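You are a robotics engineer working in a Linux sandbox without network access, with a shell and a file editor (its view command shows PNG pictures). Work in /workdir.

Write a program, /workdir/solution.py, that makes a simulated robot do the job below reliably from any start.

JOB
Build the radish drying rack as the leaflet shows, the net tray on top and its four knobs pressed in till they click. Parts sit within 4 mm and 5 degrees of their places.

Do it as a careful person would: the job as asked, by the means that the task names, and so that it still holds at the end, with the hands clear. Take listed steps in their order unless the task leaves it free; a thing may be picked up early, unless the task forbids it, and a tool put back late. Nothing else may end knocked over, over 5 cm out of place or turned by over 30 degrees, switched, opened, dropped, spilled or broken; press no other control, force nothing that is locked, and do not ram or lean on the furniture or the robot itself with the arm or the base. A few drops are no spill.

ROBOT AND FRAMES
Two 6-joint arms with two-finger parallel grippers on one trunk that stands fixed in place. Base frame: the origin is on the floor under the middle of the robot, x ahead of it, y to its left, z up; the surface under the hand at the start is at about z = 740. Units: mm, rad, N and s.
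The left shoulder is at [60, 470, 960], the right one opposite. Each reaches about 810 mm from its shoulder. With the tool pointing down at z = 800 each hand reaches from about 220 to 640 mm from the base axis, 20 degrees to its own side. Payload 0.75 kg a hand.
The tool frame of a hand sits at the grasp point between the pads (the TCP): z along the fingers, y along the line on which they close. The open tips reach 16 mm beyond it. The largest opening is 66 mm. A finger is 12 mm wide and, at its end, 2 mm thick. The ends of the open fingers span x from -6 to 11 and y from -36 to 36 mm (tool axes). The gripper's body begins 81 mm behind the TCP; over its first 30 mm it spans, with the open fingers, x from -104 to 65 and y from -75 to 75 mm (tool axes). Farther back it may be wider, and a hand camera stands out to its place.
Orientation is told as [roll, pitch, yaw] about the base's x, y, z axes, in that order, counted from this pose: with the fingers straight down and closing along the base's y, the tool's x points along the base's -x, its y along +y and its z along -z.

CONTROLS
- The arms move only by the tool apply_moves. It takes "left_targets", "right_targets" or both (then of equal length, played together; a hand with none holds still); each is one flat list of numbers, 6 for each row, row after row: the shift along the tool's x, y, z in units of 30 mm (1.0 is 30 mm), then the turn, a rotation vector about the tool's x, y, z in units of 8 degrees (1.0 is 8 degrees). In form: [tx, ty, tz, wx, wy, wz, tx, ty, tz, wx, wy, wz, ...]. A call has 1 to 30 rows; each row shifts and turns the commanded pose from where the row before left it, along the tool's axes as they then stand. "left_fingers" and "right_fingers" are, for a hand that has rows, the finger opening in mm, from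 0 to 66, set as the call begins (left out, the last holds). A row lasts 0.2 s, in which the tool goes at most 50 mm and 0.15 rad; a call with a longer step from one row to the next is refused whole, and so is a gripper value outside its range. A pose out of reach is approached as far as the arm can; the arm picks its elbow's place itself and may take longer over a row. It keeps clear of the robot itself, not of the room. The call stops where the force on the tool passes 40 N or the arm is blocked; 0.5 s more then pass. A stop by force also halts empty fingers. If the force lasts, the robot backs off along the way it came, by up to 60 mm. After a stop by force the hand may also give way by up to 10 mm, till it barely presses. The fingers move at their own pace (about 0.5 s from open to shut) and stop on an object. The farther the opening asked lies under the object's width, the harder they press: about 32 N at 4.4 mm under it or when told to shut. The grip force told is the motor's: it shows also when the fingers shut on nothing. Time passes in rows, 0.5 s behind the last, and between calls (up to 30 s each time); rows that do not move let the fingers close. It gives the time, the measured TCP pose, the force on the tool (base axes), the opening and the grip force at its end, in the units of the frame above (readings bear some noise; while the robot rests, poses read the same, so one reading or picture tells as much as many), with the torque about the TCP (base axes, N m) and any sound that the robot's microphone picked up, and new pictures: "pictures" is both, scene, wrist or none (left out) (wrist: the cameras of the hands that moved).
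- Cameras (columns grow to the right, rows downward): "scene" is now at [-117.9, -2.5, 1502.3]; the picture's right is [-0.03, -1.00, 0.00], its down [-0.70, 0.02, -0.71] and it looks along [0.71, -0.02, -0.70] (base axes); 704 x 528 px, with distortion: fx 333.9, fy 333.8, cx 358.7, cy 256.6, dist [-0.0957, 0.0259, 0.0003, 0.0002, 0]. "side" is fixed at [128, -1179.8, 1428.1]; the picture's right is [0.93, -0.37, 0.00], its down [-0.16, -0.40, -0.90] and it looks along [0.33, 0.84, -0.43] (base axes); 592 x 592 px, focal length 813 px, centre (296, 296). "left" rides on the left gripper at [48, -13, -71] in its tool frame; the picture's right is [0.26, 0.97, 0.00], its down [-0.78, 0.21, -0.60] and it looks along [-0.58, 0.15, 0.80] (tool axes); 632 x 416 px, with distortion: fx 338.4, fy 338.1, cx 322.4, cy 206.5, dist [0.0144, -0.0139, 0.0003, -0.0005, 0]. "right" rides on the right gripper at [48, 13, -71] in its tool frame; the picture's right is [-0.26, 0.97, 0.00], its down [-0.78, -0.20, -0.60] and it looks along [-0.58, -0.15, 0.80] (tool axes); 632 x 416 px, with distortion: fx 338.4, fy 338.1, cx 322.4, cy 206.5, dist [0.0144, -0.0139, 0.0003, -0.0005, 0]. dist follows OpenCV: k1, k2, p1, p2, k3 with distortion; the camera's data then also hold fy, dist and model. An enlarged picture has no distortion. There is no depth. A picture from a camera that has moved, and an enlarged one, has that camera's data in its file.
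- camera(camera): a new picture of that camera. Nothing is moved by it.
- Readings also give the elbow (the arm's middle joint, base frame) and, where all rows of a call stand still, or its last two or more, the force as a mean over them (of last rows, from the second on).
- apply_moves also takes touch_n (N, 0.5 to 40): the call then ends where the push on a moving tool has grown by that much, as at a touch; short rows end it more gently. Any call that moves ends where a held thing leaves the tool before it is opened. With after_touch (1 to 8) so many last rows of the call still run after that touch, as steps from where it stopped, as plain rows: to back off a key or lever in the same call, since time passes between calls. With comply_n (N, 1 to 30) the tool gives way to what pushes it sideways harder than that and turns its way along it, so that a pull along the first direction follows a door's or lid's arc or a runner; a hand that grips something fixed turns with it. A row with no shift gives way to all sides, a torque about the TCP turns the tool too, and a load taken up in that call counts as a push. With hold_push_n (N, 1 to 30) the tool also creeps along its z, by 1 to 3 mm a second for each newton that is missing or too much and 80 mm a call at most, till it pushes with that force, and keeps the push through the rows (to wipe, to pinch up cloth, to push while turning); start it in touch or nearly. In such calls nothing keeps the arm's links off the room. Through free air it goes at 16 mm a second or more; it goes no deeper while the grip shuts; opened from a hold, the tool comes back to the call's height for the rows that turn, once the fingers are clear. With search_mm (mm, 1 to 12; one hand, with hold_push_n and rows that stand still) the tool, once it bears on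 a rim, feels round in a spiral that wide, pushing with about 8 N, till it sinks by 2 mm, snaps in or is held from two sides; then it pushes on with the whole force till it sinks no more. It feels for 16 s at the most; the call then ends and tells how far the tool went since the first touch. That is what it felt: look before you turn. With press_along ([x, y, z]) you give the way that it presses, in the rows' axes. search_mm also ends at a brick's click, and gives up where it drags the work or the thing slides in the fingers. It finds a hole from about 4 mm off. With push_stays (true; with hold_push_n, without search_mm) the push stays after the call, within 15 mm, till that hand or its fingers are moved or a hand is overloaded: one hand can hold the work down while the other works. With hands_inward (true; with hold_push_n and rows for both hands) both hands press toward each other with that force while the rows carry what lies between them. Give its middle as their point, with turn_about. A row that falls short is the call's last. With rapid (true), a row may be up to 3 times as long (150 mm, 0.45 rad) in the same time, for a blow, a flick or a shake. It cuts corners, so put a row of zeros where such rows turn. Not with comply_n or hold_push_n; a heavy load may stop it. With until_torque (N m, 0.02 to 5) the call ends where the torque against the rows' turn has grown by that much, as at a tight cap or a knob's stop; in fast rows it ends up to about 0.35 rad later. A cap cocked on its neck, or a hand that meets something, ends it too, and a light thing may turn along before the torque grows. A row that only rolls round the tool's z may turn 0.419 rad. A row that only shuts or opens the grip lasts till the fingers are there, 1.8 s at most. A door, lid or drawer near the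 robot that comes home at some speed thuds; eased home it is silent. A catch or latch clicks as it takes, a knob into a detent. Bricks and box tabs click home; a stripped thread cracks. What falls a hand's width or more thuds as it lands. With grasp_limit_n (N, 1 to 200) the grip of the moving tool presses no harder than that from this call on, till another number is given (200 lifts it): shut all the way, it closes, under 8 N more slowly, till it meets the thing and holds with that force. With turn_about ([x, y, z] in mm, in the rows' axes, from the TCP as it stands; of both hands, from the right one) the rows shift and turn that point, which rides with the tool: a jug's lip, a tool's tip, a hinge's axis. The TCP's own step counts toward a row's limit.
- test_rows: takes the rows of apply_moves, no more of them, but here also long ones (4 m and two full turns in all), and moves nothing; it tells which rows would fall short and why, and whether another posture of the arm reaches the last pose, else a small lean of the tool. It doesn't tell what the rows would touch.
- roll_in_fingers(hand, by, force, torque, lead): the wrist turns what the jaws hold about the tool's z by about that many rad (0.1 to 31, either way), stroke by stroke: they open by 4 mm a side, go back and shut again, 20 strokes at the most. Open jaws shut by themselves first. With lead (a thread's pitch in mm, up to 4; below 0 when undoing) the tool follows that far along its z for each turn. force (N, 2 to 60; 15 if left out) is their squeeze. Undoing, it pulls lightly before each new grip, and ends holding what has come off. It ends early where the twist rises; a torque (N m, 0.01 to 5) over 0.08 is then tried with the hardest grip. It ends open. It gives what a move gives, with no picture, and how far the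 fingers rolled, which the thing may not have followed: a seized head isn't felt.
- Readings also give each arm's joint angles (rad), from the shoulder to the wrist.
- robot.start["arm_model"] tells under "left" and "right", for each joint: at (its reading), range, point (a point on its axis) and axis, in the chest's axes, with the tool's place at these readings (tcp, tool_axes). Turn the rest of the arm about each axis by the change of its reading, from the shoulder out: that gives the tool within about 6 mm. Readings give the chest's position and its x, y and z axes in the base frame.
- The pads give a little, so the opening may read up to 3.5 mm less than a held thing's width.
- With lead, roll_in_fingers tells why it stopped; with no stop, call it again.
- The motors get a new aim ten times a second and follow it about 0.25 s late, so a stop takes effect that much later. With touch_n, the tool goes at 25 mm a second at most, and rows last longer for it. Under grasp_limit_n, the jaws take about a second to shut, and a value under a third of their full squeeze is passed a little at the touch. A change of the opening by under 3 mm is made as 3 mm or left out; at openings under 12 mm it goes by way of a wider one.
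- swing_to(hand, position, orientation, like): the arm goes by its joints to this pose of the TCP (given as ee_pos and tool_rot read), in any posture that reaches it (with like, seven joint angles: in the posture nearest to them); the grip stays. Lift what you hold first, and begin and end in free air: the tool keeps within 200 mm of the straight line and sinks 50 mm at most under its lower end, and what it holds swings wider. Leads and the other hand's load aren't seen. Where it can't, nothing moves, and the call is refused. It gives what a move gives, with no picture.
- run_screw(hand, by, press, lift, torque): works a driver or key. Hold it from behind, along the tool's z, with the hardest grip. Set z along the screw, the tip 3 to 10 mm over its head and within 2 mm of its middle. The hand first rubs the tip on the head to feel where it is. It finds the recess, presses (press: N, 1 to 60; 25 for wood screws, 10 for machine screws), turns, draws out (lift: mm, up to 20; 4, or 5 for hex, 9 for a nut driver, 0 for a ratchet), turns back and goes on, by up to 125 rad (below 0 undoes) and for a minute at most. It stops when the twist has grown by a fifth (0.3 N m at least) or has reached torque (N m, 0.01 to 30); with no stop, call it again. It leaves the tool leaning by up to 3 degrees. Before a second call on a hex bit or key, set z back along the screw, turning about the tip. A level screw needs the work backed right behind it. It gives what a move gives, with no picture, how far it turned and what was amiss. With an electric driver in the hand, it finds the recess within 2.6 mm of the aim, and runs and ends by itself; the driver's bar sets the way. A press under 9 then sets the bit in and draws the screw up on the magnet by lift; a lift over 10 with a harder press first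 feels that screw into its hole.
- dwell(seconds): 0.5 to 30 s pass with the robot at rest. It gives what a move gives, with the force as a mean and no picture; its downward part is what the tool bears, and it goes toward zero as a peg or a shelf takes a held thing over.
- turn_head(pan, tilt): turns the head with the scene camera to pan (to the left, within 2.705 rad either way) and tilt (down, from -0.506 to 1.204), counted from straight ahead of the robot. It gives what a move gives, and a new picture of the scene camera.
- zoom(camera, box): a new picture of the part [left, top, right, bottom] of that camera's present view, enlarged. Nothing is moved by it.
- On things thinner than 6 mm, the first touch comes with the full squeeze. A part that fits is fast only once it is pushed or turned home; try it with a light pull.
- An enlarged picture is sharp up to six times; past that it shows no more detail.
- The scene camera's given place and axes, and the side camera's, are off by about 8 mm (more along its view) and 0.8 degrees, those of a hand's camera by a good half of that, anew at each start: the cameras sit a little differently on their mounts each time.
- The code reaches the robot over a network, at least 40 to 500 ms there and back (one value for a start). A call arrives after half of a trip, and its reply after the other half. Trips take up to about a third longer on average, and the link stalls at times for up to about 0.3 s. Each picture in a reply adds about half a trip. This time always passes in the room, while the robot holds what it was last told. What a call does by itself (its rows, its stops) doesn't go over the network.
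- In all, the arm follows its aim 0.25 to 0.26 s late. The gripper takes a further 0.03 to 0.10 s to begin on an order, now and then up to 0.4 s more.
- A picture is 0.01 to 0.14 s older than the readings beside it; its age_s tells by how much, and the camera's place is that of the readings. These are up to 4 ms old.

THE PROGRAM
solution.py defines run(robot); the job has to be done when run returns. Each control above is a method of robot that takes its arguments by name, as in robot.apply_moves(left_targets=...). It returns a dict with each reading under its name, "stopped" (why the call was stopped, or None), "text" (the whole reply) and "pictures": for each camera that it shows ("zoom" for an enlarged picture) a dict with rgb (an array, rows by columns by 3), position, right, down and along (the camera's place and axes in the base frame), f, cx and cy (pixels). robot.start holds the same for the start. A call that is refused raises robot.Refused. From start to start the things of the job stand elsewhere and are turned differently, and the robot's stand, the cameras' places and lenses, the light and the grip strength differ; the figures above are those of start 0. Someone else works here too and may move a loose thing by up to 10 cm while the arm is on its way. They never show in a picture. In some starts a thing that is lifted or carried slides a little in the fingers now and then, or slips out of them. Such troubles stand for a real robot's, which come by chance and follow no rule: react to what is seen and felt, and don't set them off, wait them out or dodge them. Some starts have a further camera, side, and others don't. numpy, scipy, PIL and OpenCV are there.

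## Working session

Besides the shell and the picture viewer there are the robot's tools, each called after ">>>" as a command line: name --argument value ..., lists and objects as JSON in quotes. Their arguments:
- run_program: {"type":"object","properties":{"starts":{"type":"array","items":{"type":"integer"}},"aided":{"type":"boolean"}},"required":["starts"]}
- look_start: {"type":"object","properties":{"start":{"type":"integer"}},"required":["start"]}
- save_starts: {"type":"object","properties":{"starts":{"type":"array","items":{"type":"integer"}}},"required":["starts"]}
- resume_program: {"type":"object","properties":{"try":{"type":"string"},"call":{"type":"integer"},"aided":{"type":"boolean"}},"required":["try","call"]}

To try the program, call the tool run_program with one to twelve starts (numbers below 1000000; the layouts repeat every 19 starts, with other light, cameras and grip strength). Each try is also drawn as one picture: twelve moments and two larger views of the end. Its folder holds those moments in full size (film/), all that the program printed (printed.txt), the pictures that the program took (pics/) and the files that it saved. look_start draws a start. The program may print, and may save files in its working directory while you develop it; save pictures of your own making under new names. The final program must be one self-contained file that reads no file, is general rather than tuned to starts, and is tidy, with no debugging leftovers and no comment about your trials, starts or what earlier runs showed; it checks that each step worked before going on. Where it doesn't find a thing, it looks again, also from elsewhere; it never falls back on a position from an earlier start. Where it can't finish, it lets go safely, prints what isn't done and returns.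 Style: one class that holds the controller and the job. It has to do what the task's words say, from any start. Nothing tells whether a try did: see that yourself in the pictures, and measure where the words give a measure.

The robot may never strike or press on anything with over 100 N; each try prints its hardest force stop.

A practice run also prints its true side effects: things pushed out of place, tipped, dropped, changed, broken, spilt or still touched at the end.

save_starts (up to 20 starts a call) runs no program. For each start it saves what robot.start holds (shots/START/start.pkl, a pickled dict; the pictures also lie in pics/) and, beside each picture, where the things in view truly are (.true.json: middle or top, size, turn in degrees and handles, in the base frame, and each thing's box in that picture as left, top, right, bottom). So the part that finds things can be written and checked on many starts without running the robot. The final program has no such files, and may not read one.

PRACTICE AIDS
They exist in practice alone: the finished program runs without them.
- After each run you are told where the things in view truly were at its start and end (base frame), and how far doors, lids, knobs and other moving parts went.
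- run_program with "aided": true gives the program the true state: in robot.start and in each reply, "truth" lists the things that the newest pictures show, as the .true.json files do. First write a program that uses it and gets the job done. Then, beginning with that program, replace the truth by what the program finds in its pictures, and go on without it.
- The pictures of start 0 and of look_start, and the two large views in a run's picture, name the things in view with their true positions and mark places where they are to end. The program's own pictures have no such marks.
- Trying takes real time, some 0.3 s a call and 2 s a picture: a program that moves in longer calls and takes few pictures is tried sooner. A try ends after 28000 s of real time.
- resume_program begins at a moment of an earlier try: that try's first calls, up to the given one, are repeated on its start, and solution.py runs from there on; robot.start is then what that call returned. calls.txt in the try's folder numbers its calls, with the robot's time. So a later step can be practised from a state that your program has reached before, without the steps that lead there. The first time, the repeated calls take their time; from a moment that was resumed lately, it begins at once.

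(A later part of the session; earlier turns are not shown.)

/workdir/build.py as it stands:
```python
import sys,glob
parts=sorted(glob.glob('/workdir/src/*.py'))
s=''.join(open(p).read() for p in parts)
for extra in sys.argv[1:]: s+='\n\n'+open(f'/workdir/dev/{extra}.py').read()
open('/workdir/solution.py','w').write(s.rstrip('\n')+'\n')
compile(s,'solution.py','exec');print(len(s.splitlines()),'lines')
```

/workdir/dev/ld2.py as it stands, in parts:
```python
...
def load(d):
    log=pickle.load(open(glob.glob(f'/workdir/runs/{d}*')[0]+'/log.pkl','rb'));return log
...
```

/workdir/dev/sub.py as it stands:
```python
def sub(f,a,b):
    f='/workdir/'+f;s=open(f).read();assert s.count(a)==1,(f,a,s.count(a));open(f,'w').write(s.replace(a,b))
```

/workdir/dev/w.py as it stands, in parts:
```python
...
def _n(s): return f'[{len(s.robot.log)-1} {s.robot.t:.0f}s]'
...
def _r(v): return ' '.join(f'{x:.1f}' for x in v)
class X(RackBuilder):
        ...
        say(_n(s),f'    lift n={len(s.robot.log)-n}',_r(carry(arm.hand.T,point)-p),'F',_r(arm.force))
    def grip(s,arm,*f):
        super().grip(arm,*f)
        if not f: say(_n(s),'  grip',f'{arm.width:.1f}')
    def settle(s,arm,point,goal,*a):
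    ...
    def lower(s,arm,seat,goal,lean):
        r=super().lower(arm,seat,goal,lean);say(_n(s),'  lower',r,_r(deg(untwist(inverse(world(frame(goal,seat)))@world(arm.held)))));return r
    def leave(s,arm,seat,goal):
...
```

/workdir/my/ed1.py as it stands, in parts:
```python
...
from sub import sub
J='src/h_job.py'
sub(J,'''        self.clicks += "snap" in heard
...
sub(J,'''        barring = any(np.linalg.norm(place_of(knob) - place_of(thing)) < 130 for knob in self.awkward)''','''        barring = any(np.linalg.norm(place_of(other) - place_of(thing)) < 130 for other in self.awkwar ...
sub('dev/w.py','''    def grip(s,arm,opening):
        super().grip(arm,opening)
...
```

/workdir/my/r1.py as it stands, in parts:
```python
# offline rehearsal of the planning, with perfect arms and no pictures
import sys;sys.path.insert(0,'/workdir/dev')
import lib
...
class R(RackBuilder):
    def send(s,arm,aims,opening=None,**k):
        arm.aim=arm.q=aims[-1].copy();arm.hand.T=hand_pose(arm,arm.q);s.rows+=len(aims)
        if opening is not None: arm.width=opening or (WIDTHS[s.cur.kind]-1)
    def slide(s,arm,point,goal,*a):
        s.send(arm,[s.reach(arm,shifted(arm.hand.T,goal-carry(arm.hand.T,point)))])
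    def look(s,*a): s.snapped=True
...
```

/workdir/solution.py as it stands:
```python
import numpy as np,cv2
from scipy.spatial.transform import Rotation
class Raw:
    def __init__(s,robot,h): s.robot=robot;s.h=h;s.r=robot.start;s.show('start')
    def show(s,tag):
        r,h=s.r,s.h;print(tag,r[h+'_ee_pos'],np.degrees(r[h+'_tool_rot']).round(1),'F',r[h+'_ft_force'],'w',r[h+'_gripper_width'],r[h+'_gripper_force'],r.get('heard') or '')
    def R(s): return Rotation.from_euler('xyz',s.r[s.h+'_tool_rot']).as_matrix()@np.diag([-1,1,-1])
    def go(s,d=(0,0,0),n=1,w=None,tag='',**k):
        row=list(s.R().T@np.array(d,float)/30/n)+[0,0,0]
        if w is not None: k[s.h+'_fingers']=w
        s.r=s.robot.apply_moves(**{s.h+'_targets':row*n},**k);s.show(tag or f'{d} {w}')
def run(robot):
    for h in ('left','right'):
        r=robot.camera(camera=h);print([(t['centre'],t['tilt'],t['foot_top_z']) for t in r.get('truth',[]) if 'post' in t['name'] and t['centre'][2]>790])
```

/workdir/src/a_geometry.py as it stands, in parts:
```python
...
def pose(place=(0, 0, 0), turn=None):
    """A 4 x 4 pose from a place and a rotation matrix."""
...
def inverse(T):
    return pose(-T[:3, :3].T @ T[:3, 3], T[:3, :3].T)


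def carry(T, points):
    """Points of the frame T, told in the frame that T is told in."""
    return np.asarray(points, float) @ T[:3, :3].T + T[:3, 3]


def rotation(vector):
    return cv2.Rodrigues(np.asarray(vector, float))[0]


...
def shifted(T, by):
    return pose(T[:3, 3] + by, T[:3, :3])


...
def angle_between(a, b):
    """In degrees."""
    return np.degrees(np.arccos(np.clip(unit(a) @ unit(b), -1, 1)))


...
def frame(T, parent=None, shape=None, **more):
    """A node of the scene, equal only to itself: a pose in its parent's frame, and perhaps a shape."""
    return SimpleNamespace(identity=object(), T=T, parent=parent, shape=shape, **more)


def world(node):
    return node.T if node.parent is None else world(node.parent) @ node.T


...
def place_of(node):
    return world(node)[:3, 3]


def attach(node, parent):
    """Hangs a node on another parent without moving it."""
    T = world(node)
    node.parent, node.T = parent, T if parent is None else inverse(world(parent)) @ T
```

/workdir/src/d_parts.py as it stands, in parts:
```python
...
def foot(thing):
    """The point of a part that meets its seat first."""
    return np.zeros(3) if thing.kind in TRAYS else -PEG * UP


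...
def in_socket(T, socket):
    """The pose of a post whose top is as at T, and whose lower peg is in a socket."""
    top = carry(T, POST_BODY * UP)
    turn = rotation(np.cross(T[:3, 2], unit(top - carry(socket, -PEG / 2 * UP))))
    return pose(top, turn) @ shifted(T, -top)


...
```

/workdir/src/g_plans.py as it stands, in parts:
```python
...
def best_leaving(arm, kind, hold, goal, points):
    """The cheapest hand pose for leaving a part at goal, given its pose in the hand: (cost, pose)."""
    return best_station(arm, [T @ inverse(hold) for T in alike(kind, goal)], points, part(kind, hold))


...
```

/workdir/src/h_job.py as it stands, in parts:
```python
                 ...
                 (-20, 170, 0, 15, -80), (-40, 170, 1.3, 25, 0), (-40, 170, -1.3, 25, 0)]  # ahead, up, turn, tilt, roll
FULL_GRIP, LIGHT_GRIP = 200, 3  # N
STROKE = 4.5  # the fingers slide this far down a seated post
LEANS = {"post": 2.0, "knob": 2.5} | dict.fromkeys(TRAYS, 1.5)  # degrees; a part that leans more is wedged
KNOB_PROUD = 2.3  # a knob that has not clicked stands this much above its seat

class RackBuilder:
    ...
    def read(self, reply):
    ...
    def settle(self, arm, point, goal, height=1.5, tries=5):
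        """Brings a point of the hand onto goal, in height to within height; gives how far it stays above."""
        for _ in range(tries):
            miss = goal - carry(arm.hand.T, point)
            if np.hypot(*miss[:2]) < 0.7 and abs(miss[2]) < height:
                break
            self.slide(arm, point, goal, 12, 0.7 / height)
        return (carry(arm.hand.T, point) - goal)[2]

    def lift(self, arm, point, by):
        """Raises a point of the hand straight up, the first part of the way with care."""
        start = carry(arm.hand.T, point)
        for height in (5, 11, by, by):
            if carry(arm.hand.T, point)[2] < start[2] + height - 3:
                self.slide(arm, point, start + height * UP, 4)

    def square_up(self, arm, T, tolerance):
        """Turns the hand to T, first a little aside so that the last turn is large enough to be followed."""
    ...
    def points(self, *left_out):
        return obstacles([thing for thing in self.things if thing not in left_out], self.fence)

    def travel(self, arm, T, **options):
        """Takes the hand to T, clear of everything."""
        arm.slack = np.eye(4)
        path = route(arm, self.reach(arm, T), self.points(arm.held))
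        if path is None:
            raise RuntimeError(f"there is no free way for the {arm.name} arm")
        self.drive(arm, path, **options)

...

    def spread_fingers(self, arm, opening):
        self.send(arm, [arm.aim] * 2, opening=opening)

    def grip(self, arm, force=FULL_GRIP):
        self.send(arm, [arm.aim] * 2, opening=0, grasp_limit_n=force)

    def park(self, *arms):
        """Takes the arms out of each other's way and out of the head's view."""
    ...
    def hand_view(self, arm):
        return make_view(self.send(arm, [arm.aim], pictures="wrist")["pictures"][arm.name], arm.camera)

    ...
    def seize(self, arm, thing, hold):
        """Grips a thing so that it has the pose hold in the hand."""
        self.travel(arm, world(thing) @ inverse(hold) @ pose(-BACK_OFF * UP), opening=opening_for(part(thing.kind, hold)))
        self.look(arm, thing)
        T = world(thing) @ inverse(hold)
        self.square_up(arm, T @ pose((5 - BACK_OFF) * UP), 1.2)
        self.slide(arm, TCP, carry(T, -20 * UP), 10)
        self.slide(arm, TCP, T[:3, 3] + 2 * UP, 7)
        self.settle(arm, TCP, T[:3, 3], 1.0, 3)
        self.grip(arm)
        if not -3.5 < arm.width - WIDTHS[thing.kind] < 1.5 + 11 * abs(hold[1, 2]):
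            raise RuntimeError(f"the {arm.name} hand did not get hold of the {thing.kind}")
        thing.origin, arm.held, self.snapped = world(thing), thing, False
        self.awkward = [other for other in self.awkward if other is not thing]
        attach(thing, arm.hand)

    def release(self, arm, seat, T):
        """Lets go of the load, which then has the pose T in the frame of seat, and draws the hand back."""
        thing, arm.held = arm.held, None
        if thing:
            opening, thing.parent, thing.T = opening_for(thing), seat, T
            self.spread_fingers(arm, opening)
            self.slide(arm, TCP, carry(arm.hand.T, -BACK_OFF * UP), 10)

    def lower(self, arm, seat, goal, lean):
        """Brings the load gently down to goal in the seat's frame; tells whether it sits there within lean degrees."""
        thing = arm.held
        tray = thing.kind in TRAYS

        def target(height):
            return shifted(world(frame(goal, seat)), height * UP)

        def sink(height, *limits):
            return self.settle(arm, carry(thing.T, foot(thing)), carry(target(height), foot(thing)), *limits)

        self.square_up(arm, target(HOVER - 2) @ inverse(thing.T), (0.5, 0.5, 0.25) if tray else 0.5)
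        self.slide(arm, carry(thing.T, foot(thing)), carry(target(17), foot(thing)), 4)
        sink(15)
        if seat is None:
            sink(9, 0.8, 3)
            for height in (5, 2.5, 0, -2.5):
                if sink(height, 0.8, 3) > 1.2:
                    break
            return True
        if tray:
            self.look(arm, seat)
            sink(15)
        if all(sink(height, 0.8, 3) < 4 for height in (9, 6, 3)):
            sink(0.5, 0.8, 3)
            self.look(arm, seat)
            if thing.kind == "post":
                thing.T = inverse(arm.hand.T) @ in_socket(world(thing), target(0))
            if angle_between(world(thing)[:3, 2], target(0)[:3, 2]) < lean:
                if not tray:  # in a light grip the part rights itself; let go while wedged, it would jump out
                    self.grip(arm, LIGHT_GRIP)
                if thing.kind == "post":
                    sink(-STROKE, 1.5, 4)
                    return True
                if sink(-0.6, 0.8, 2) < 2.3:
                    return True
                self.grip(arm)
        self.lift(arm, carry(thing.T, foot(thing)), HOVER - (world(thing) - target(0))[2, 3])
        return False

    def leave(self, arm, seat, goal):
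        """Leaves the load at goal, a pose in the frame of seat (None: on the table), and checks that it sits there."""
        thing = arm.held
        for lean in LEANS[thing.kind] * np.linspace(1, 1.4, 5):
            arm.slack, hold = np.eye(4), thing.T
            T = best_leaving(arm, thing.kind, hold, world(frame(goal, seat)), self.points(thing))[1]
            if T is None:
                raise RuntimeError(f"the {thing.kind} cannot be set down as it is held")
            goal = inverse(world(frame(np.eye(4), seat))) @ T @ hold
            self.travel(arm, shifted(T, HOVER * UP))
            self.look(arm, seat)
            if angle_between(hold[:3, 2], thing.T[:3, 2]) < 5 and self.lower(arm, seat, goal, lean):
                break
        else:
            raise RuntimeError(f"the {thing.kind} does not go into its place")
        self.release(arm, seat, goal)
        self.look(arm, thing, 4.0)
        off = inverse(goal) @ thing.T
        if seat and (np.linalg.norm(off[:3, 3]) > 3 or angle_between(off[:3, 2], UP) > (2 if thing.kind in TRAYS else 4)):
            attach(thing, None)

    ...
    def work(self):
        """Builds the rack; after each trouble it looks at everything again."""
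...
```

```bash
cd /workdir && grep -v "^$" runs/033_start65/dbg.txt | awk '/MOVE slatted/,/left/' | cut -c1-150; grep -v "^$" runs/033_start65/dbg.txt | awk '/MOVE net/,/left/' | cut -c1-150;  awk '/MOVE knob/,/left/' runs/033_start65/dbg.txt | cut -c1-150 | head -60
```

```text
[212 393s] MOVE slatted tray 625.4 429.9 740.0 -> 467.0 70.1 830.0 left cost 0.9 tilt-in-hand 0
[384 658s] MOVE net tray 428.5 -379.2 740.0 -> 467.1 69.9 920.0 right cost 2.8 tilt-in-hand 24
[387 678s]   look r net tray rel 0.1 0.4 0.6 moved -0.1 0.4 -0.0 a=0.85/181 all=0.85/181 
[387 678s]     square n=0 off -0.8 0.8 -0.3
[392 684s]     settle z=28.3 n=3 off 1.8 1.6 0.3 F -0.8 -1.4 0.1
[393 685s]   grip 7.3
[396 689s]     lift n=3 0.4 -0.4 24.4 F 0.5 -0.5 -3.3
[397 690s]   look r   hold -0.1 -2.2 -0.4 0.3 -0.3 -0.5 a=0.95/82
[401 699s]   look r slatted tray rel -1.3 -0.4 1.0 moved -0.7 -0.6 0.1 a=0.94/731 all=0.90/1480  hold 0.1 -0.0 0.2 0.1 -0.1 -0.1 a=0.94/72
[405 705s]     square n=4 off 0.7 -0.4 0.3
[411 710s]     settle z=195.1 n=5 off 0.0 0.6 0.4 F -0.6 -1.5 -2.0
[413 711s]   look r slatted tray rel -0.5 -0.3 1.2 moved -0.1 -0.2 0.1 a=0.91/702 all=0.87/1456  hold 0.1 -0.0 0.2 0.3 -0.2 0.1 a=0.97/74
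[414 713s]     settle z=195.1 n=1 off -0.4 -0.1 -1.3 F -2.5 -3.2 -3.1
[417 716s]     settle z=189.1 n=3 off 0.2 -0.2 -0.8 F -2.8 -4.0 -2.5
[419 718s]     settle z=186.1 n=2 off 0.1 -0.0 -0.5 F 2.7 3.5 -0.3
[420 719s]     settle z=183.1 n=1 off -0.1 -0.3 0.2 F 1.6 3.0 -0.8
[423 722s]     settle z=180.6 n=3 off 0.8 0.1 -0.3 F 2.3 2.2 -0.4
[425 723s]   look r slatted tray rel -0.3 -0.5 0.1 moved -0.3 -0.4 0.0 a=0.92/559 all=0.87/1249  hold 0.1 0.1 0.0 0.2 0.1 -0.0 a=0.98/60
[427 726s]     settle z=179.6 n=2 off -0.2 0.3 1.5 F 4.2 6.0 -0.2
[427 726s]   lower True 0.3 0.2 0.9 0.7 0.7 -0.3
[430 730s]   look r net tray rel 3.0 0.8 -0.7 moved 2.5 0.7 -0.4 a=0.92/192 all=0.75/304 
[430 730s]   left OK -0.1 -0.2 89.6 tilt 0.3
[436 742s] MOVE knob 302.4 340.8 751.6 -> 532.1 181.9 954.3 left cost 2.8 tilt-in-hand 90
[493 838s] MOVE knob 306.9 171.2 751.6 -> 395.4 178.4 954.8 left cost 2.9 tilt-in-hand 65
[536 915s] MOVE knob 336.6 -214.4 751.6 -> 537.3 -36.4 954.1 right cost 3.0 tilt-in-hand 65
[540 933s]   look r knob rel 0.3 -0.5 0.8 moved -0.1 -0.7 -0.0 a=0.91/80 all=0.91/80 
[541 934s]     square n=1 off -0.0 -0.2 -0.1
[544 938s]     settle z=20.7 n=1 off -0.1 0.3 0.2 F 0.0 -0.1 1.6
[545 939s]   grip 22.4
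[548 943s]     lift n=3 1.2 1.3 23.5 F -0.4 0.6 -2.5
[549 944s]   look r   hold 0.3 0.0 -0.9 0.0 0.7 0.0 a=0.79/107
[553 963s]   look r net tray rel 1.3 -2.5 0.2 moved 1.1 -2.2 0.0 a=0.77/238 all=0.80/369  hold 0.1 0.2 0.0 0.0 -0.2 0.1 a=0.52/93
[554 965s]     square n=1 off 0.1 0.0 -0.3
[560 971s]     settle z=217.4 n=5 off 0.1 0.6 1.8 F -1.1 0.0 -1.1
[563 974s]     settle z=211.4 n=3 off -0.5 -0.4 -1.9 F -4.8 -2.5 0.1
[566 976s]     settle z=208.4 n=3 off 1.1 -1.0 0.3 F -1.5 -1.6 -0.2
[569 979s]     settle z=205.4 n=3 off -0.4 0.0 -1.6 F -3.1 -3.0 -0.2
[572 982s]     settle z=202.9 n=3 off 0.2 0.7 0.2 F -4.1 -1.7 0.6
[573 983s]   look r net tray rel -0.8 0.5 0.4 moved -0.7 0.5 0.0 a=0.71/170 all=0.74/308  hold 0.2 0.1 -0.2 0.0 -0.2 0.1 a=0.55/91
[573 983s]     settle z=202.0 n=0 off 0.3 -0.5 0.7 F -3.4 -2.6 0.9
[573 983s]   lower True -0.5 -0.4 0.1 0.0 0.0 -0.4
[576 988s]   look r knob rel 0.3 -1.7 0.9 moved -0.6 -1.8 -0.2 a=0.86/69 all=0.81/675 
[576 988s]   left OK 110.8 67.9 34.1 tilt 0.3
[597 1020s] MOVE knob 457.9 -198.4 751.6 -> 401.8 -42.4 954.5 right cost 2.7 tilt-in-hand 78
[599 1027s]   look r knob rel -0.6 -1.1 -0.3 moved 0.1 -0.5 0.0 a=0.93/94 all=0.93/94 
[599 1027s]     square n=0 off -0.0 0.0 -0.6
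[604 1033s]     settle z=19.9 n=3 off 0.4 -0.1 0.1 F -2.4 -2.6 1.0
[605 1034s]   grip 22.4
[608 1038s]     lift n=3 1.4 -0.7 24.0 F -0.1 0.2 -1.9
[609 1039s]   look r   hold -0.5 0.7 -1.4 -0.2 -0.4 -0.3 a=0.74/113
[612 1052s]   look r net tray rel 0.2 0.1 1.1 moved -0.1 -0.3 0.0 a=0.86/206 all=0.80/288  hold 0.3 0.1 -0.4 -0.0 -0.1 0.1 a=0.78/100
[612 1052s]     square n=0 off -0.1 0.1 0.4
[615 1056s]     settle z=217.4 n=2 off -0.2 0.2 -0.9 F 0.6 0.9 0.2
[616 1057s]     settle z=211.4 n=1 off -0.4 -0.0 0.1 F -0.5 1.5 1.5
[619 1060s]     settle z=208.4 n=3 off 0.1 0.3 1.0 F -0.6 1.0 4.1
[622 1063s]     settle z=205.4 n=3 off -0.4 -0.2 -1.3 F 0.0 -2.0 -1.2
[625 1066s]     settle z=202.9 n=3 off -0.3 0.1 -0.0 F -0.4 -0.9 1.2
[626 1066s]   look r net tray rel -0.2 0.4 0.5 moved 0.8 -0.5 0.0 a=0.78/192 all=0.74/304  hold 0.1 0.1 -0.2 -0.0 -0.1 -0.1 a=0.76/88
[627 1068s]     settle z=201.9 n=1 off -0.6 -0.1 -0.1 F -0.9 -2.1 0.5
[627 1068s]   lower True -0.6 -0.1 -0.7 -0.4 -0.0 -0.1
[630 1072s]   look r knob rel -0.7 0.7 -1.8 moved -0.6 0.6 -0.7 a=0.99/71 all=0.82/605 
[630 1072s]   left OK 109.8 -68.3 33.6 tilt 1.1
```

```bash
cd /workdir && cat > my/p1.py <<'EOF'
import sys;sys.path.insert(0,'/workdir/dev')
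from sub import sub
f='src/h_job.py'
sub(f,'''FULL_GRIP, LIGHT_GRIP = 200, 3  # N
STROKE = 4.5  # the fingers slide this far down a seated post
LEANS = {"post": 2.0, "knob": 2.5} | dict.fromkeys(TRAYS, 1.5)  # degrees; a part that leans more is wedged
''','''RESISTANCE = 6.5  # N; a larger upward force tells that the hand or its load rests on something
LEANS = {"post": 0.9, "knob": 2.0} | dict.fromkeys(TRAYS, 1.5)  # degrees; let go leaning more, a part may jump out
DROPS = {"post": 2.5, "knob": 0.5} | dict.fromkeys(TRAYS, 0.5)  # how far above its seat a part is let go
''')
sub(f,'''            if np.hypot(*miss[:2]) < 0.7 and abs(miss[2]) < height:
                break
''','''            if np.hypot(*miss[:2]) < 0.7 and abs(miss[2]) < height or miss[2] < 0 and arm.force[2] > RESISTANCE:
                break
''')
sub(f,'''    def grip(self, arm, force=FULL_GRIP):
        self.send(arm, [arm.aim] * 2, opening=0, grasp_limit_n=force)

''','')
sub(f,'''    def spread_fingers(self, arm, opening):
''','''    def set_fingers(self, arm, opening):
''')
s=open('/workdir/'+f).read()
s=s.replace('self.spread_fingers(','self.set_fingers(').replace('        self.grip(arm)\n        if not -3.5','        self.set_fingers(arm, 0)\n        if not -3.5').replace('        self.grip(arm)\n        top =','        self.set_fingers(arm, 0)\n        top =')
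a=s.index('        self.square_up(arm, target(HOVER - 2)');b=s.index('        self.lift(arm, carry(thing.T, foot(thing)), HOVER - (world')
s=s[:a]+'''        sink(HOVER, 4.0, 2)
        self.square_up(arm, target(HOVER) @ inverse(thing.T), (0.5, 0.5, 0.25) if tray else 0.5)
        self.slide(arm, carry(thing.T, foot(thing)), carry(target(17), foot(thing)), 4)
        sink(15)
        if seat is None:
            sink(9, 0.8, 3)
            for height in (5, 2.5, 0, -2.5):
                if sink(height, 0.8, 3) > 1.2:
                    break
            return True
        self.look(arm, seat)
        sink(15)
        drop = DROPS[thing.kind]
        heights = [height for height in (9, 6, 3) if height > drop + 1.5] + [drop]
        if all(sink(height, 0.8, 3) < 2.5 and (arm.force[2] < RESISTANCE or height == drop) for height in heights):
            self.look(arm, seat)
            if thing.kind == "post":
                thing.T = inverse(arm.hand.T) @ in_socket(world(thing), target(0))
            if angle_between(world(thing)[:3, 2], target(0)[:3, 2]) < lean:
                return True
'''+s[b:]
open('/workdir/'+f,'w').write(s)
sub('dev/w.py','''    def grip(s,arm,*f):
        super().grip(arm,*f)
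        if not f: say(_n(s),'  grip',f'{arm.width:.1f}')''','''    def set_fingers(s,arm,o):
        super().set_fingers(arm,o)
        if not o: say(_n(s),'  grip',f'{arm.width:.1f}')''')
EOF
python my/p1.py && grep -n "grip(" src/*.py dev/w.py my/r1.py; cat > dev/e3.py <<'EOF'
rng=np.random.default_rng(SEED)
class Done(BaseException): pass
class E(X):
    trials=0
    def clear_site(s): return False
    def loose(s,kind): return [t for t in super().loose(kind) if t.parent is not None]
    def true_post(s,arm,seat,T,fresh=True):
        if fresh: s.hand_view(arm)
        p=carry(world(seat)@T,29*UP)
        c=[t for t in s.robot.truth if 'post' in t['name'] and np.linalg.norm(np.array(t['centre'])[:2]-p[:2])<30 and abs(t['centre'][2]-801)<14]
        return c[0] if c else None
    def leave(s,arm,seat,goal):
        thing=arm.held
        if thing.kind!='post' or seat is None: return super().leave(arm,seat,goal)
        arm.slack=np.eye(4);hold=thing.T
        T=best_leaving(arm,thing.kind,hold,world(frame(goal,seat)),s.points(thing))[1]
        goal=inverse(world(seat))@T@hold;s.travel(arm,shifted(T,HOVER*UP))
        while True:
            th=rng.choice([1.2,2,2.8]);ang=rng.random()*6.28;h=rng.choice([0,2.5,2.5,5,5]);DROPS['post']=h
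            g=goal@pose(-6*UP)@pose(turn=rotation(np.radians(th)*np.array([np.cos(ang),np.sin(ang),0])))@pose(6*UP)
            s.look(arm,seat)
            if not s.lower(arm,seat,g,30): say('TRIAL no entry',th,h);continue
            est=angle_between(world(thing)[:3,2],UP);hz=place_of(thing)[2]-772
            a=s.true_post(arm,seat,goal,False);F=arm.force;P=arm.hand.T;n=len(s.robot.log)
            arm.held=None;thing.parent,thing.T=seat,goal
            s.send(arm,[arm.aim]*2,opening=37);dF=F-arm.force
            s.send(arm,[arm.aim]*3)
            b=s.true_post(arm,seat,goal);s.trials+=1
            heard=any('thud' in str(x[2].get('heard')) for x in s.robot.log[n:])
            ok=b is not None and b['centre'][2]==801 and b['tilt']<4
            say('TRIAL',n,f'cmd {th} h {h} est {est:.1f} hz {hz:.1f} tilt',a and a['tilt'],'z',a and a['centre'][2],'dF',_r(dF),'->',b and (b['tilt'],b['centre'][2],b['yaw']-(a or b)['yaw']),'THUD' if heard else '','' if ok else 'POP')
            if s.trials>=NTR: raise Done
            if not ok:
                s.slide(arm,TCP,carry(arm.hand.T,-BACK_OFF*UP),10);raise RuntimeError('pop')
            s.look(arm,seat)
            H=world(seat)@goal@inverse(hold);s.slide(arm,TCP,H[:3,3]+5*UP,7);s.square_up(arm,shifted(H,5*UP),0.7);s.settle(arm,TCP,H[:3,3],1.0,3);s.set_fingers(arm,0)
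            arm.held=thing;attach(thing,arm.hand);s.lift(arm,carry(thing.T,foot(thing)),HOVER)
def run(robot):
    st=pickle.load(open('/workdir/runs/037_start45/state_107.pkl','rb'))
    rb=Log(robot);x=E(rb);x.__dict__.update(st);x.robot=rb;x.read(robot.start)
    try: x.work()
    except Done: pass
    except Exception: say(traceback.format_exc());print(traceback.format_exc())
EOF
sed -i '1i SEED,NTR=1,50' dev/e3.py; python build.py dbg w e3 && wc -l solution.py
```

```text
2082 lines
2082 solution.py
```

>>> resume_program --try "037_start45" --call 107 --aided true

```text
start 45: the program ran to its end; ended at 841 s after 466 calls; force stops 0; side effects: none; picture: runs/042_start45/film.png
truly, at the start (base frame, mm): drip tray middle [498.0, 20.0, 756.0], turned -73.0 degrees; slatted tray middle [492.0, 481.0, 756.0], turned -138.0 degrees; net tray middle [548.0, -322.0, 756.0], turned 175.0 degrees; bamboo post middle [428.0, 213.0, 785.0], turned -85.0 degrees; bamboo post middle [436.0, -167.0, 785.0], turned -90.0 degrees; bamboo post middle [475.0, 217.0, 785.0], turned -85.0 degrees; bamboo post middle [484.0, -167.0, 785.0], turned -90.0 degrees; bamboo post middle [523.0, 220.0, 785.0], turned -85.0 degrees; bamboo post middle [532.0, -167.0, 785.0], turned -90.0 degrees; bamboo post middle [571.0, 224.0, 785.0], turned -85.0 degrees; bamboo post middle [580.0, -167.0, 785.0], turned -90.0 degrees; corner knob middle [349.0, 36.0, 752.0], turned -54.0 degrees; corner knob middle [311.0, -253.0, 752.0], turned 125.0 degrees; corner knob middle [342.0, 265.0, 752.0], turned 12.0 degrees; corner knob middle [677.0, -108.0, 752.0], turned -157.0 degrees; peg board middle [452.0, 215.0, 748.0], turned -85.0 degrees
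truly, at the end (base frame, mm): drip tray middle [461.0, 24.0, 756.0], turned -83.0 degrees; slatted tray middle [492.0, 481.0, 756.0], turned -138.0 degrees; net tray middle [548.0, -322.0, 756.0], turned 175.0 degrees; bamboo post middle [575.0, 84.0, 750.0], turned -149.0 degrees; bamboo post middle [344.0, 91.0, 760.0], turned -121.0 degrees; bamboo post middle [477.0, 171.0, 769.0], turned -138.0 degrees; bamboo post middle [484.0, -167.0, 785.0], turned -90.0 degrees; bamboo post middle [545.0, 157.0, 750.0], turned -138.0 degrees; bamboo post middle [532.0, -167.0, 785.0], turned -90.0 degrees; bamboo post middle [410.0, 42.0, 757.0], turned 19.0 degrees; bamboo post middle [352.0, 54.0, 750.0], turned 146.0 degrees; corner knob middle [302.0, 105.0, 752.0], turned 179.0 degrees; corner knob middle [311.0, -253.0, 752.0], turned 125.0 degrees; corner knob middle [342.0, 265.0, 752.0], turned 12.0 degrees; corner knob middle [677.0, -108.0, 752.0], turned -157.0 degrees
Not done: lower posts, slatted tray, upper posts, net tray, knobs (pop).
```

```bash
cd /workdir && grep -E "TRIAL|!!!|HEARD" runs/042_start45/dbg.txt | cut -c1-170
```

```text
TRIAL 28 cmd 2.0 h 2.5 est 1.9 hz 3.0 tilt 2 z 804.0 dF 0.1 -0.9 0.1 -> (0, 801.0, 0.0)  
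TRIAL 58 cmd 1.2 h 0.0 est 1.4 hz 0.4 tilt 2 z 801.0 dF 2.2 -2.1 1.9 -> (0, 801.0, 0.0)  
TRIAL 88 cmd 1.2 h 2.5 est 0.9 hz 3.5 tilt 1 z 804.0 dF 1.3 0.3 -0.1 -> (0, 801.0, 6.0)  
TRIAL 109 cmd 1.2 h 5.0 est 1.7 hz 5.3 tilt 1 z 806.0 dF 0.2 -1.2 -0.6 -> (0, 801.0, -5.0)  
TRIAL 134 cmd 2.0 h 2.5 est 2.2 hz 2.2 tilt 2 z 803.0 dF -2.3 0.8 0.5 -> None  POP
[137 367s] !!! pop < leave<move<move<fill_corner<advance<advance
TRIAL 173 cmd 2.8 h 5.0 est 3.9 hz 4.3 tilt 4 z 805.0 dF 0.7 -0.6 0.2 -> None  POP
[176 427s] !!! pop < leave<move<move<fill_corner<advance<advance
TRIAL 215 cmd 2.8 h 2.5 est 3.2 hz 1.3 tilt 3 z 802.0 dF 0.1 -0.4 0.5 -> (0, 801.0, 2.0)  
TRIAL 238 cmd 1.2 h 2.5 est 0.9 hz 2.7 tilt 1 z 804.0 dF 3.4 -1.7 0.2 -> (21, 805.0, -3.0)  POP
[241 512s] !!! pop < leave<move<move<fill_corner<advance<advance
TRIAL no entry 2.8 0.0
TRIAL 295 cmd 2.8 h 2.5 est 1.4 hz 1.9 tilt 1 z 803.0 dF 3.1 -2.2 1.7 -> (0, 801.0, -10.0)  
TRIAL 319 cmd 1.2 h 5.0 est 1.5 hz 4.8 tilt 2 z 806.0 dF 0.3 -0.6 -0.2 -> (11, 807.0, -16.0)  POP
[322 610s] !!! pop < leave<move<move<fill_corner<advance<advance
[367 690s] HEARD thud
TRIAL 367 cmd 2.0 h 2.5 est 3.2 hz 1.6 tilt 3 z 802.0 dF -0.9 -0.1 -1.4 -> None THUD POP
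[370 694s] !!! pop < leave<move<move<fill_corner<advance<advance
TRIAL no entry 2.8 5.0
TRIAL 435 cmd 1.2 h 2.5 est 1.2 hz 1.6 tilt 2 z 802.0 dF 0.0 -1.3 -0.6 -> (0, 801.0, 0.0)  
[461 829s] HEARD thud
TRIAL 461 cmd 2.8 h 0.0 est 2.8 hz 0.7 tilt 3 z 801.0 dF -3.8 -5.5 2.6 -> None THUD POP
[464 832s] !!! pop < leave<move<move<fill_corner<advance<advance
```

```bash
cd /workdir && cat > my/p2.py <<'EOF'
import sys;sys.path.insert(0,'/workdir/dev')
from sub import sub
f='src/h_job.py'
sub(f,'''DROPS = {"post": 2.5, "knob": 0.5} | dict.fromkeys(TRAYS, 0.5)  # how far above its seat a part is let go
''','')
s=open('/workdir/'+f).read()
a=s.index('    def lower(self');b=s.index('    def leave(self')
s=s[:a]+'''    def lower(self, arm, seat, goal, lean):
        """Brings the load gently down to goal in the seat's frame; tells whether it sits there within lean degrees."""
        thing = arm.held

        def target(height):
            return shifted(world(frame(goal, seat)), height * UP)

        def sink(height, *limits):
            return self.settle(arm, carry(thing.T, foot(thing)), carry(target(height), foot(thing)), *limits)

        def upright():
            return angle_between(world(thing)[:3, 2], target(0)[:3, 2]) < lean

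        sink(HOVER, 4.0, 2)
        self.square_up(arm, target(HOVER) @ inverse(thing.T), (0.5, 0.5, 0.25) if thing.kind in TRAYS else 0.5)
        self.slide(arm, carry(thing.T, foot(thing)), carry(target(17), foot(thing)), 4)
        sink(15)
        if seat is None:
            for height in (9, 5, 2.5, 0, -2.5):
                if sink(height, 0.8, 3) > 1.2 and height < 9:
                    break
            return True
        self.look(arm, seat)
        if not upright():
            return False
        sink(15)
        if not all(sink(height, 0.8, 3) < 2.5 and arm.force[2] < RESISTANCE for height in (9, 6, 3)):
            return False
        sink(0.5, 0.8, 1)
        if sink(-1.0, 0.8, 2) > 3.2:
            return False
        self.look(arm, seat)
        if thing.kind == "post":
            thing.T = inverse(arm.hand.T) @ in_socket(world(thing), target(0))
        return upright() and (world(thing) - target(0))[2, 3] < 2

    def draw_out(self, arm, seat, goal):
        """Lifts the load straight up till it is clear of its seat."""
        if arm.held:
            height = (world(arm.held) - world(frame(goal, seat)))[2, 3]
            self.lift(arm, carry(arm.held.T, foot(arm.held)), HOVER - height)

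'''+s[b:]
open('/workdir/'+f,'w').write(s)
sub(f,'''            if angle_between(hold[:3, 2], thing.T[:3, 2]) < 5 and self.lower(arm, seat, goal, lean):
                break
''','''            seated = False
            try:
                seated = angle_between(hold[:3, 2], thing.T[:3, 2]) < 5 and self.lower(arm, seat, goal, lean)
            finally:
                if not seated:
                    self.draw_out(arm, seat, goal)
            if seated:
                break
''')
sub(f,'np.linspace(1, 1.4, 5)','np.linspace(1, 1.45, 6)')
sub('dev/w.py',"say(_n(s),'  lower',r,","say(_n(s),'  lower',bool(r),")
EOF
python my/p2.py; python build.py dbg w; grep -E "!!!|MOVE|HEARD|survey|PUT" runs/037_start45/dbg.txt | cut -c1-260 | sed -n 1,60p
```

```text
2049 lines
[13 22s] survey {} net tray 540,-324,0; slatted tray 488,481,0; drip tray 492,20,0; board 452,-168,0; board 446,215,0; knob 341,268,12; knob 344,32,12; knob 301,-250,12; knob 670,-111,12 built 1
[54 147s] survey {} net tray 540,-324,0; slatted tray 488,481,0; drip tray 492,20,0; board 452,-168,0; board 446,215,0; knob 341,268,12; knob 345,32,12; knob 301,-250,12; knob 669,-111,12 built 1
[54 147s] MOVE knob 344.6 32.0 751.6 -> 310.0 100.0 751.6 left cost 0.8 tilt-in-hand 90
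[107 233s] survey {} net tray 540,-324,0; slatted tray 488,481,0; drip tray 461,8,0; board 452,-168,0; board 446,214,0; knob 341,268,12; knob 301,-250,12; knob 314,98,12; knob 671,-111,12 built 1
[107 233s] MOVE post 421.7 212.6 756.0 -> 526.0 120.1 772.0 left cost 1.0 tilt-in-hand 18
[138 277s] MOVE post 470.4 216.7 756.0 -> 390.9 117.1 772.0 left cost 0.9 tilt-in-hand 18
[172 312s] MOVE post 572.1 -168.4 756.0 -> 532.3 -98.6 772.0 right cost 1.3 tilt-in-hand 18
[208 360s] HEARD thud
[209 361s] !!! the post is not where it was < look<look<leave<leave<move<move<fill_corner
[217 376s] survey {} net tray 540,-324,0; slatted tray 488,481,0; drip tray 464,8,0; board 446,215,0; board 453,-168,0; knob 341,268,12; knob 301,-250,12; knob 314,99,12; knob 669,-111,12; post 490,19,17; post 451,-131,9 built 2
[217 376s] MOVE post 490.3 19.2 757.5 -> 450.0 -560.0 749.5 right cost 6.8 tilt-in-hand 129
[227 401s] HEARD thud
[232 406s] !!! the post cannot be set down as it is held < leave<leave<move<move<lay_aside<clear_site<advance
[241 427s] survey {} net tray 540,-324,0; slatted tray 488,481,0; drip tray 461,9,0; board 446,215,0; board 453,-168,0; knob 341,268,12; knob 301,-250,12; knob 314,98,12; knob 668,-111,12; post 434,297,9; post 452,-130,9 built 1
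[241 427s] MOVE post 577.1 -745.5 1042.8 -> 430.0 -600.0 749.5 right cost 1.4 tilt-in-hand 129
[265 470s] MOVE post 517.8 220.2 756.0 -> 528.1 119.4 772.0 left cost 0.8 tilt-in-hand 18
[302 518s] MOVE post 433.9 296.9 749.5 -> 392.3 119.2 772.0 left cost 4.8 tilt-in-hand 57
[337 564s] MOVE post 433.1 -591.3 749.5 -> 530.0 -98.8 772.0 right cost 3.6 tilt-in-hand 51
[352 598s] HEARD thud
[352 598s] !!! the post slipped out of the right hand < send<drive<travel<leave<leave<move<move
[363 628s] survey {} net tray 540,-324,-0; slatted tray 488,481,0; drip tray 460,10,0; board 447,214,0; board 453,-168,0; knob 341,268,12; knob 301,-250,12; knob 314,99,12; post 476,-570,9; post 452,-130,9; knob 667,-113,12 built 3
[363 628s] MOVE post 475.7 -569.5 749.5 -> 529.5 -99.7 772.0 right cost 2.0 tilt-in-hand 65
[380 664s] !!! the drip tray is not where it was < look<look<leave<leave<move<move<fill_corner
[389 684s] survey {'knob': 1} net tray 540,-324,0; slatted tray 488,481,0; drip tray 460,10,-0; board 447,214,0; board 453,-168,0; knob 341,268,12; knob 301,-250,12; knob 314,99,12; post 452,-130,9 built 3
[389 684s] MOVE post 439.7 -931.4 1016.4 -> 529.5 -99.6 772.0 right cost 1.5 tilt-in-hand 65
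[392 705s] !!! the drip tray is not where it was < look<look<leave<leave<move<move<fill_corner
[401 724s] survey {'knob': 1} net tray 540,-324,0; slatted tray 488,481,0; drip tray 460,10,0; board 447,214,0; board 453,-168,0; knob 341,268,12; knob 301,-250,12; knob 314,98,12; post 452,-130,9 built 3
[401 724s] MOVE post 441.1 -932.2 1016.0 -> 529.6 -99.6 772.0 right cost 1.4 tilt-in-hand 64
[404 745s] !!! the drip tray is not where it was < look<look<leave<leave<move<move<fill_corner
[413 765s] survey {'knob': 1} net tray 540,-324,-0; slatted tray 488,481,0; drip tray 460,9,0; board 447,214,0; board 453,-168,0; knob 341,268,12; knob 301,-250,12; knob 314,99,12; post 451,-130,9 built 3
[413 765s] PUT BACK post
[436 808s] MOVE post 333.9 -167.7 756.0 -> 529.2 -99.7 772.0 right cost 1.0 tilt-in-hand 18
[473 854s] MOVE post 429.3 -168.4 756.0 -> 393.6 -102.3 772.0 right cost 0.8 tilt-in-hand 18
[519 921s] survey {} net tray 540,-324,0; slatted tray 488,481,0; drip tray 461,10,-0; board 447,214,0; board 455,-168,0; knob 341,268,12; knob 301,-250,12; knob 314,99,12; post 453,-130,9; knob 667,-112,12 built 5
[519 921s] MOVE slatted tray 488.1 481.3 740.0 -> 460.9 9.5 830.0 left cost 1.3 tilt-in-hand 12
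[575 1021s] survey {} net tray 540,-322,0; drip tray 462,11,0; board 448,215,0; board 456,-166,0; knob 342,269,12; knob 314,100,12; knob 301,-249,12; knob 668,-111,12; post 453,-129,9 built 6
[575 1021s] MOVE post 567.8 223.5 756.0 -> 528.3 121.6 862.0 left cost 0.8 tilt-in-hand 18
[611 1066s] MOVE post 479.7 -166.3 756.0 -> 391.8 120.1 861.9 right cost 2.5 tilt-in-hand 34
[626 1096s] HEARD thud, thud
[645 1114s] !!! the post cannot be set down as it is held < leave<leave<move<move<fill_corner<advance<advance
[651 1130s] survey {'post': 1, 'knob': 1} net tray 540,-322,-0; drip tray 461,11,0; board 448,215,0; board 458,-165,0; knob 342,268,12; knob 315,100,12; knob 301,-249,12; post 680,247,9 built 6
[651 1130s] MOVE post 580.4 -793.8 1020.0 -> 532.4 -96.6 862.0 right cost 0.6 tilt-in-hand 27
[672 1166s] MOVE post 529.6 -164.6 756.0 -> 388.9 117.3 861.9 right cost 1.9 tilt-in-hand 42
[706 1214s] !!! a part cannot be brought to its place < move<move<fill_corner<advance<advance
[721 1260s] survey {} net tray 540,-322,0; drip tray 461,11,0; board 448,215,0; board 459,-165,0; knob 342,269,12; knob 315,100,12; knob 301,-249,12; post 680,247,9; knob 668,-111,12; post 453,-129,9 built 8
[721 1260s] !!! a part cannot be brought to its place < move<move<fill_corner<advance<advance
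[735 1304s] survey {} net tray 540,-322,-0; drip tray 461,11,0; board 448,215,0; board 459,-165,0; knob 342,268,12; knob 315,100,12; knob 301,-249,12; post 680,247,9; knob 668,-111,12; post 453,-129,9 built 8
[735 1304s] !!! a part cannot be brought to its place < move<move<fill_corner<advance<advance
[749 1349s] survey {} net tray 541,-322,0; drip tray 461,11,0; board 448,215,0; board 459,-165,0; knob 342,268,12; knob 315,100,12; knob 301,-249,12; post 680,247,9; knob 668,-110,12; post 453,-129,9 built 8
[749 1349s] !!! a part cannot be brought to its place < move<move<fill_corner<advance<advance
[763 1394s] survey {} net tray 540,-322,-0; drip tray 461,11,0; board 448,215,0; board 459,-165,0; knob 342,268,12; knob 314,100,12; knob 301,-249,12; post 681,248,9; knob 668,-111,12; post 453,-129,9 built 8
[763 1394s] !!! a part cannot be brought to its place < move<move<fill_corner<advance<advance
[777 1438s] survey {} net tray 541,-322,0; drip tray 461,11,0; board 448,215,0; board 459,-165,0; knob 342,268,12; knob 314,100,12; knob 301,-249,12; post 680,247,9; knob 668,-110,12; post 453,-129,9 built 8
[777 1438s] !!! a part cannot be brought to its place < move<move<fill_corner<advance<advance
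```

>>> run_program --starts '[76,77,78,79]'

```text
start 76: the program ran to its end; ended at 133 s after 74 calls; force stops 0; side effects: none; picture: runs/043_start76/film.png
truly, at the start (base frame, mm): drip tray middle [574.0, 85.0, 756.0], turned -15.0 degrees; slatted tray middle [491.0, 512.0, 756.0], turned 179.0 degrees; net tray middle [468.0, -360.0, 756.0], turned 138.0 degrees; bamboo post middle [538.0, 327.0, 785.0], turned -77.0 degrees; bamboo post middle [500.0, -123.0, 785.0], turned -81.0 degrees; bamboo post middle [585.0, 338.0, 785.0], turned -77.0 degrees; bamboo post middle [548.0, -116.0, 785.0], turned -81.0 degrees; bamboo post middle [632.0, 348.0, 785.0], turned -77.0 degrees; bamboo post middle [595.0, -109.0, 785.0], turned -81.0 degrees; bamboo post middle [679.0, 359.0, 785.0], turned -77.0 degrees; bamboo post middle [643.0, -102.0, 785.0], turned -81.0 degrees; corner knob middle [377.0, 154.0, 752.0], turned 60.0 degrees; corner knob middle [396.0, 19.0, 752.0], turned -104.0 degrees; corner knob middle [388.0, 69.0, 752.0], turned -1.0 degrees; corner knob middle [313.0, -167.0, 752.0], turned -12.0 degrees; peg board middle [561.0, 332.0, 748.0], turned -77.0 degrees
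truly, at the end (base frame, mm): drip tray middle [574.0, 85.0, 756.0], turned -15.0 degrees; slatted tray middle [491.0, 512.0, 756.0], turned 179.0 degrees; net tray middle [468.0, -360.0, 756.0], turned 138.0 degrees; bamboo post middle [538.0, 327.0, 785.0], turned -77.0 degrees; bamboo post middle [500.0, -123.0, 785.0], turned -81.0 degrees; bamboo post middle [585.0, 338.0, 785.0], turned -77.0 degrees; bamboo post middle [548.0, -116.0, 785.0], turned -81.0 degrees; bamboo post middle [632.0, 348.0, 785.0], turned -77.0 degrees; bamboo post middle [595.0, -109.0, 785.0], turned -81.0 degrees; bamboo post middle [679.0, 359.0, 785.0], turned -77.0 degrees; bamboo post middle [643.0, -102.0, 785.0], turned -81.0 degrees; corner knob middle [377.0, 154.0, 752.0], turned 60.0 degrees; corner knob middle [396.0, 19.0, 752.0], turned -104.0 degrees; corner knob middle [388.0, 69.0, 752.0], turned -1.0 degrees; corner knob middle [313.0, -167.0, 752.0], turned -12.0 degrees
Not done: drip tray, lower posts, slatted tray, upper posts, net tray, knobs (the slatted tray is not to be seen).
75 calls 133s cpu 89 | 14:the slatted tray is not to be seen | 26:the slatted tray is not to be seen | 38:the slatted tray is not to be seen | 50:the slatted tray is not to be seen | 62:the slatted tray is not to be seen | 74:the slatted tray is not to be seen

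start 77: the program ran to its end; ended at 1198 s after 817 calls; force stops 0; side effects: none; picture: runs/043_start77/film.png
truly, at the start (base frame, mm): drip tray middle [592.0, -52.0, 756.0], turned 73.0 degrees; slatted tray middle [666.0, 328.0, 756.0], turned 61.0 degrees; net tray middle [525.0, -505.0, 756.0], turned -72.0 degrees; bamboo post middle [486.0, 127.0, 785.0], turned -90.0 degrees; bamboo post middle [486.0, -267.0, 785.0], turned -90.0 degrees; bamboo post middle [534.0, 127.0, 785.0], turned -90.0 degrees; bamboo post middle [534.0, -267.0, 785.0], turned -90.0 degrees; bamboo post middle [582.0, 127.0, 785.0], turned -90.0 degrees; bamboo post middle [582.0, -267.0, 785.0], turned -90.0 degrees; bamboo post middle [630.0, 127.0, 785.0], turned -90.0 degrees; bamboo post middle [630.0, -267.0, 785.0], turned -90.0 degrees; corner knob middle [365.0, -60.0, 752.0], turned -105.0 degrees; corner knob middle [461.0, -310.0, 752.0], turned 130.0 degrees; corner knob middle [443.0, 60.0, 752.0], turned -88.0 degrees; corner knob middle [426.0, -148.0, 752.0], turned 107.0 degrees; peg board middle [510.0, -267.0, 748.0], turned -90.0 degrees
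truly, at the end (base frame, mm): drip tray middle [438.0, -50.0, 756.0], turned 86.0 degrees; slatted tray middle [438.0, -50.0, 846.0], turned 86.0 degrees; net tray middle [438.0, -50.0, 936.0], turned 86.0 degrees; bamboo post middle [513.0, 55.0, 801.0], turned -108.0 degrees; bamboo post middle [499.0, -164.0, 801.0], turned -79.0 degrees; bamboo post middle [377.0, 64.0, 801.0], turned -108.0 degrees; bamboo post middle [363.0, -156.0, 801.0], turned -78.0 degrees; bamboo post middle [513.0, 56.0, 891.0], turned -94.0 degrees; bamboo post middle [499.0, -164.0, 891.0], turned -79.0 degrees; bamboo post middle [377.0, 64.0, 891.0], turned -108.0 degrees; bamboo post middle [364.0, -156.0, 891.0], turned -93.0 degrees; corner knob middle [377.0, 64.0, 957.0], turned 117.0 degrees; corner knob middle [363.0, -155.0, 957.0], turned -49.0 degrees; corner knob middle [513.0, 56.0, 957.0], turned 122.0 degrees; corner knob middle [499.0, -164.0, 957.0], turned -61.0 degrees
The rack is built and its four knobs have clicked.
818 calls 1198s cpu 164 | 484:the post is not where it was | 552:the post is not where it was | 771:the net tray is not where it was

start 78: the program ran to its end; ended at 1434 s after 968 calls; force stops 0; side effects: none; picture: runs/043_start78/film.png
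truly, at the start (base frame, mm): drip tray middle [487.0, -50.0, 756.0], turned -85.0 degrees; slatted tray middle [485.0, 441.0, 756.0], turned -134.0 degrees; net tray middle [515.0, -419.0, 756.0], turned 132.0 degrees; bamboo post middle [550.0, 143.0, 785.0], turned -81.0 degrees; bamboo post middle [463.0, -217.0, 785.0], turned -91.0 degrees; bamboo post middle [597.0, 151.0, 785.0], turned -81.0 degrees; bamboo post middle [511.0, -218.0, 785.0], turned -91.0 degrees; bamboo post middle [645.0, 158.0, 785.0], turned -81.0 degrees; bamboo post middle [559.0, -218.0, 785.0], turned -91.0 degrees; bamboo post middle [692.0, 166.0, 785.0], turned -81.0 degrees; bamboo post middle [607.0, -219.0, 785.0], turned -91.0 degrees; corner knob middle [392.0, 162.0, 752.0], turned 158.0 degrees; corner knob middle [316.0, -134.0, 752.0], turned 140.0 degrees; corner knob middle [407.0, 244.0, 752.0], turned -27.0 degrees; corner knob middle [336.0, 101.0, 752.0], turned 123.0 degrees; peg board middle [487.0, -218.0, 748.0], turned -91.0 degrees
truly, at the end (base frame, mm): drip tray middle [442.0, -42.0, 756.0], turned -91.0 degrees; slatted tray middle [442.0, -43.0, 846.0], turned -91.0 degrees; net tray middle [442.0, -43.0, 936.0], turned 89.0 degrees; bamboo post middle [513.0, 66.0, 801.0], turned -107.0 degrees; bamboo post middle [507.0, -154.0, 801.0], turned -77.0 degrees; bamboo post middle [377.0, 69.0, 801.0], turned -121.0 degrees; bamboo post middle [372.0, -151.0, 801.0], turned -91.0 degrees; bamboo post middle [513.0, 66.0, 891.0], turned -106.0 degrees; bamboo post middle [507.0, -154.0, 891.0], turned -106.0 degrees; bamboo post middle [377.0, 69.0, 891.0], turned -166.0 degrees; bamboo post middle [371.0, -151.0, 891.0], turned -91.0 degrees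; corner knob middle [371.0, -151.0, 957.0], turned 115.0 degrees; corner knob middle [507.0, -154.0, 957.0], turned -103.0 degrees; corner knob middle [377.0, 69.0, 957.0], turned 75.0 degrees; corner knob middle [513.0, 66.0, 957.0], turned 123.0 degrees
The rack is built and its four knobs have clicked.
969 calls 1433s cpu 168 | 590:the post is not where it was | 813:the net tray is not where it was | 825:the net tray is not where it was | 836:the net tray is not where it was | 847:the net tray is not where it was

start 79: the program ran to its end; ended at 1216 s after 747 calls; force stops 0; side effects: none; picture: runs/043_start79/film.png
truly, at the start (base frame, mm): drip tray middle [468.0, 99.0, 756.0], turned 6.0 degrees; slatted tray middle [548.0, 465.0, 756.0], turned -86.0 degrees; net tray middle [492.0, -373.0, 756.0], turned 33.0 degrees; bamboo post middle [376.0, 260.0, 785.0], turned -101.0 degrees; bamboo post middle [468.0, -137.0, 785.0], turned -93.0 degrees; bamboo post middle [424.0, 251.0, 785.0], turned -101.0 degrees; bamboo post middle [516.0, -140.0, 785.0], turned -93.0 degrees; bamboo post middle [471.0, 242.0, 785.0], turned -101.0 degrees; bamboo post middle [564.0, -142.0, 785.0], turned -93.0 degrees; bamboo post middle [518.0, 232.0, 785.0], turned -101.0 degrees; bamboo post middle [612.0, -144.0, 785.0], turned -93.0 degrees; corner knob middle [367.0, -79.0, 752.0], turned -89.0 degrees; corner knob middle [288.0, -74.0, 752.0], turned -129.0 degrees; corner knob middle [690.0, 209.0, 752.0], turned -28.0 degrees; corner knob middle [514.0, -57.0, 752.0], turned -160.0 degrees; peg board middle [400.0, 256.0, 748.0], turned -101.0 degrees
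truly, at the end (base frame, mm): drip tray middle [508.0, 63.0, 756.0], turned -15.0 degrees; slatted tray middle [508.0, 63.0, 846.0], turned 165.0 degrees; net tray middle [508.0, 63.0, 936.0], turned -15.0 degrees; bamboo post middle [632.0, 101.0, 801.0], turned -150.0 degrees; bamboo post middle [597.0, -31.0, 801.0], turned -31.0 degrees; bamboo post middle [419.0, 157.0, 801.0], turned -120.0 degrees; bamboo post middle [384.0, 26.0, 801.0], turned -60.0 degrees; bamboo post middle [632.0, 101.0, 891.0], turned -75.0 degrees; bamboo post middle [597.0, -31.0, 891.0], turned -31.0 degrees; bamboo post middle [419.0, 157.0, 891.0], turned -120.0 degrees; bamboo post middle [384.0, 25.0, 891.0], turned -75.0 degrees; corner knob middle [384.0, 26.0, 957.0], turned -91.0 degrees; corner knob middle [632.0, 101.0, 957.0], turned 105.0 degrees; corner knob middle [419.0, 157.0, 957.0], turned 59.0 degrees; corner knob middle [597.0, -31.0, 957.0], turned -71.0 degrees
The rack is built and its four knobs have clicked.
748 calls 1215s cpu 126 | 367:the post is not where it was
```

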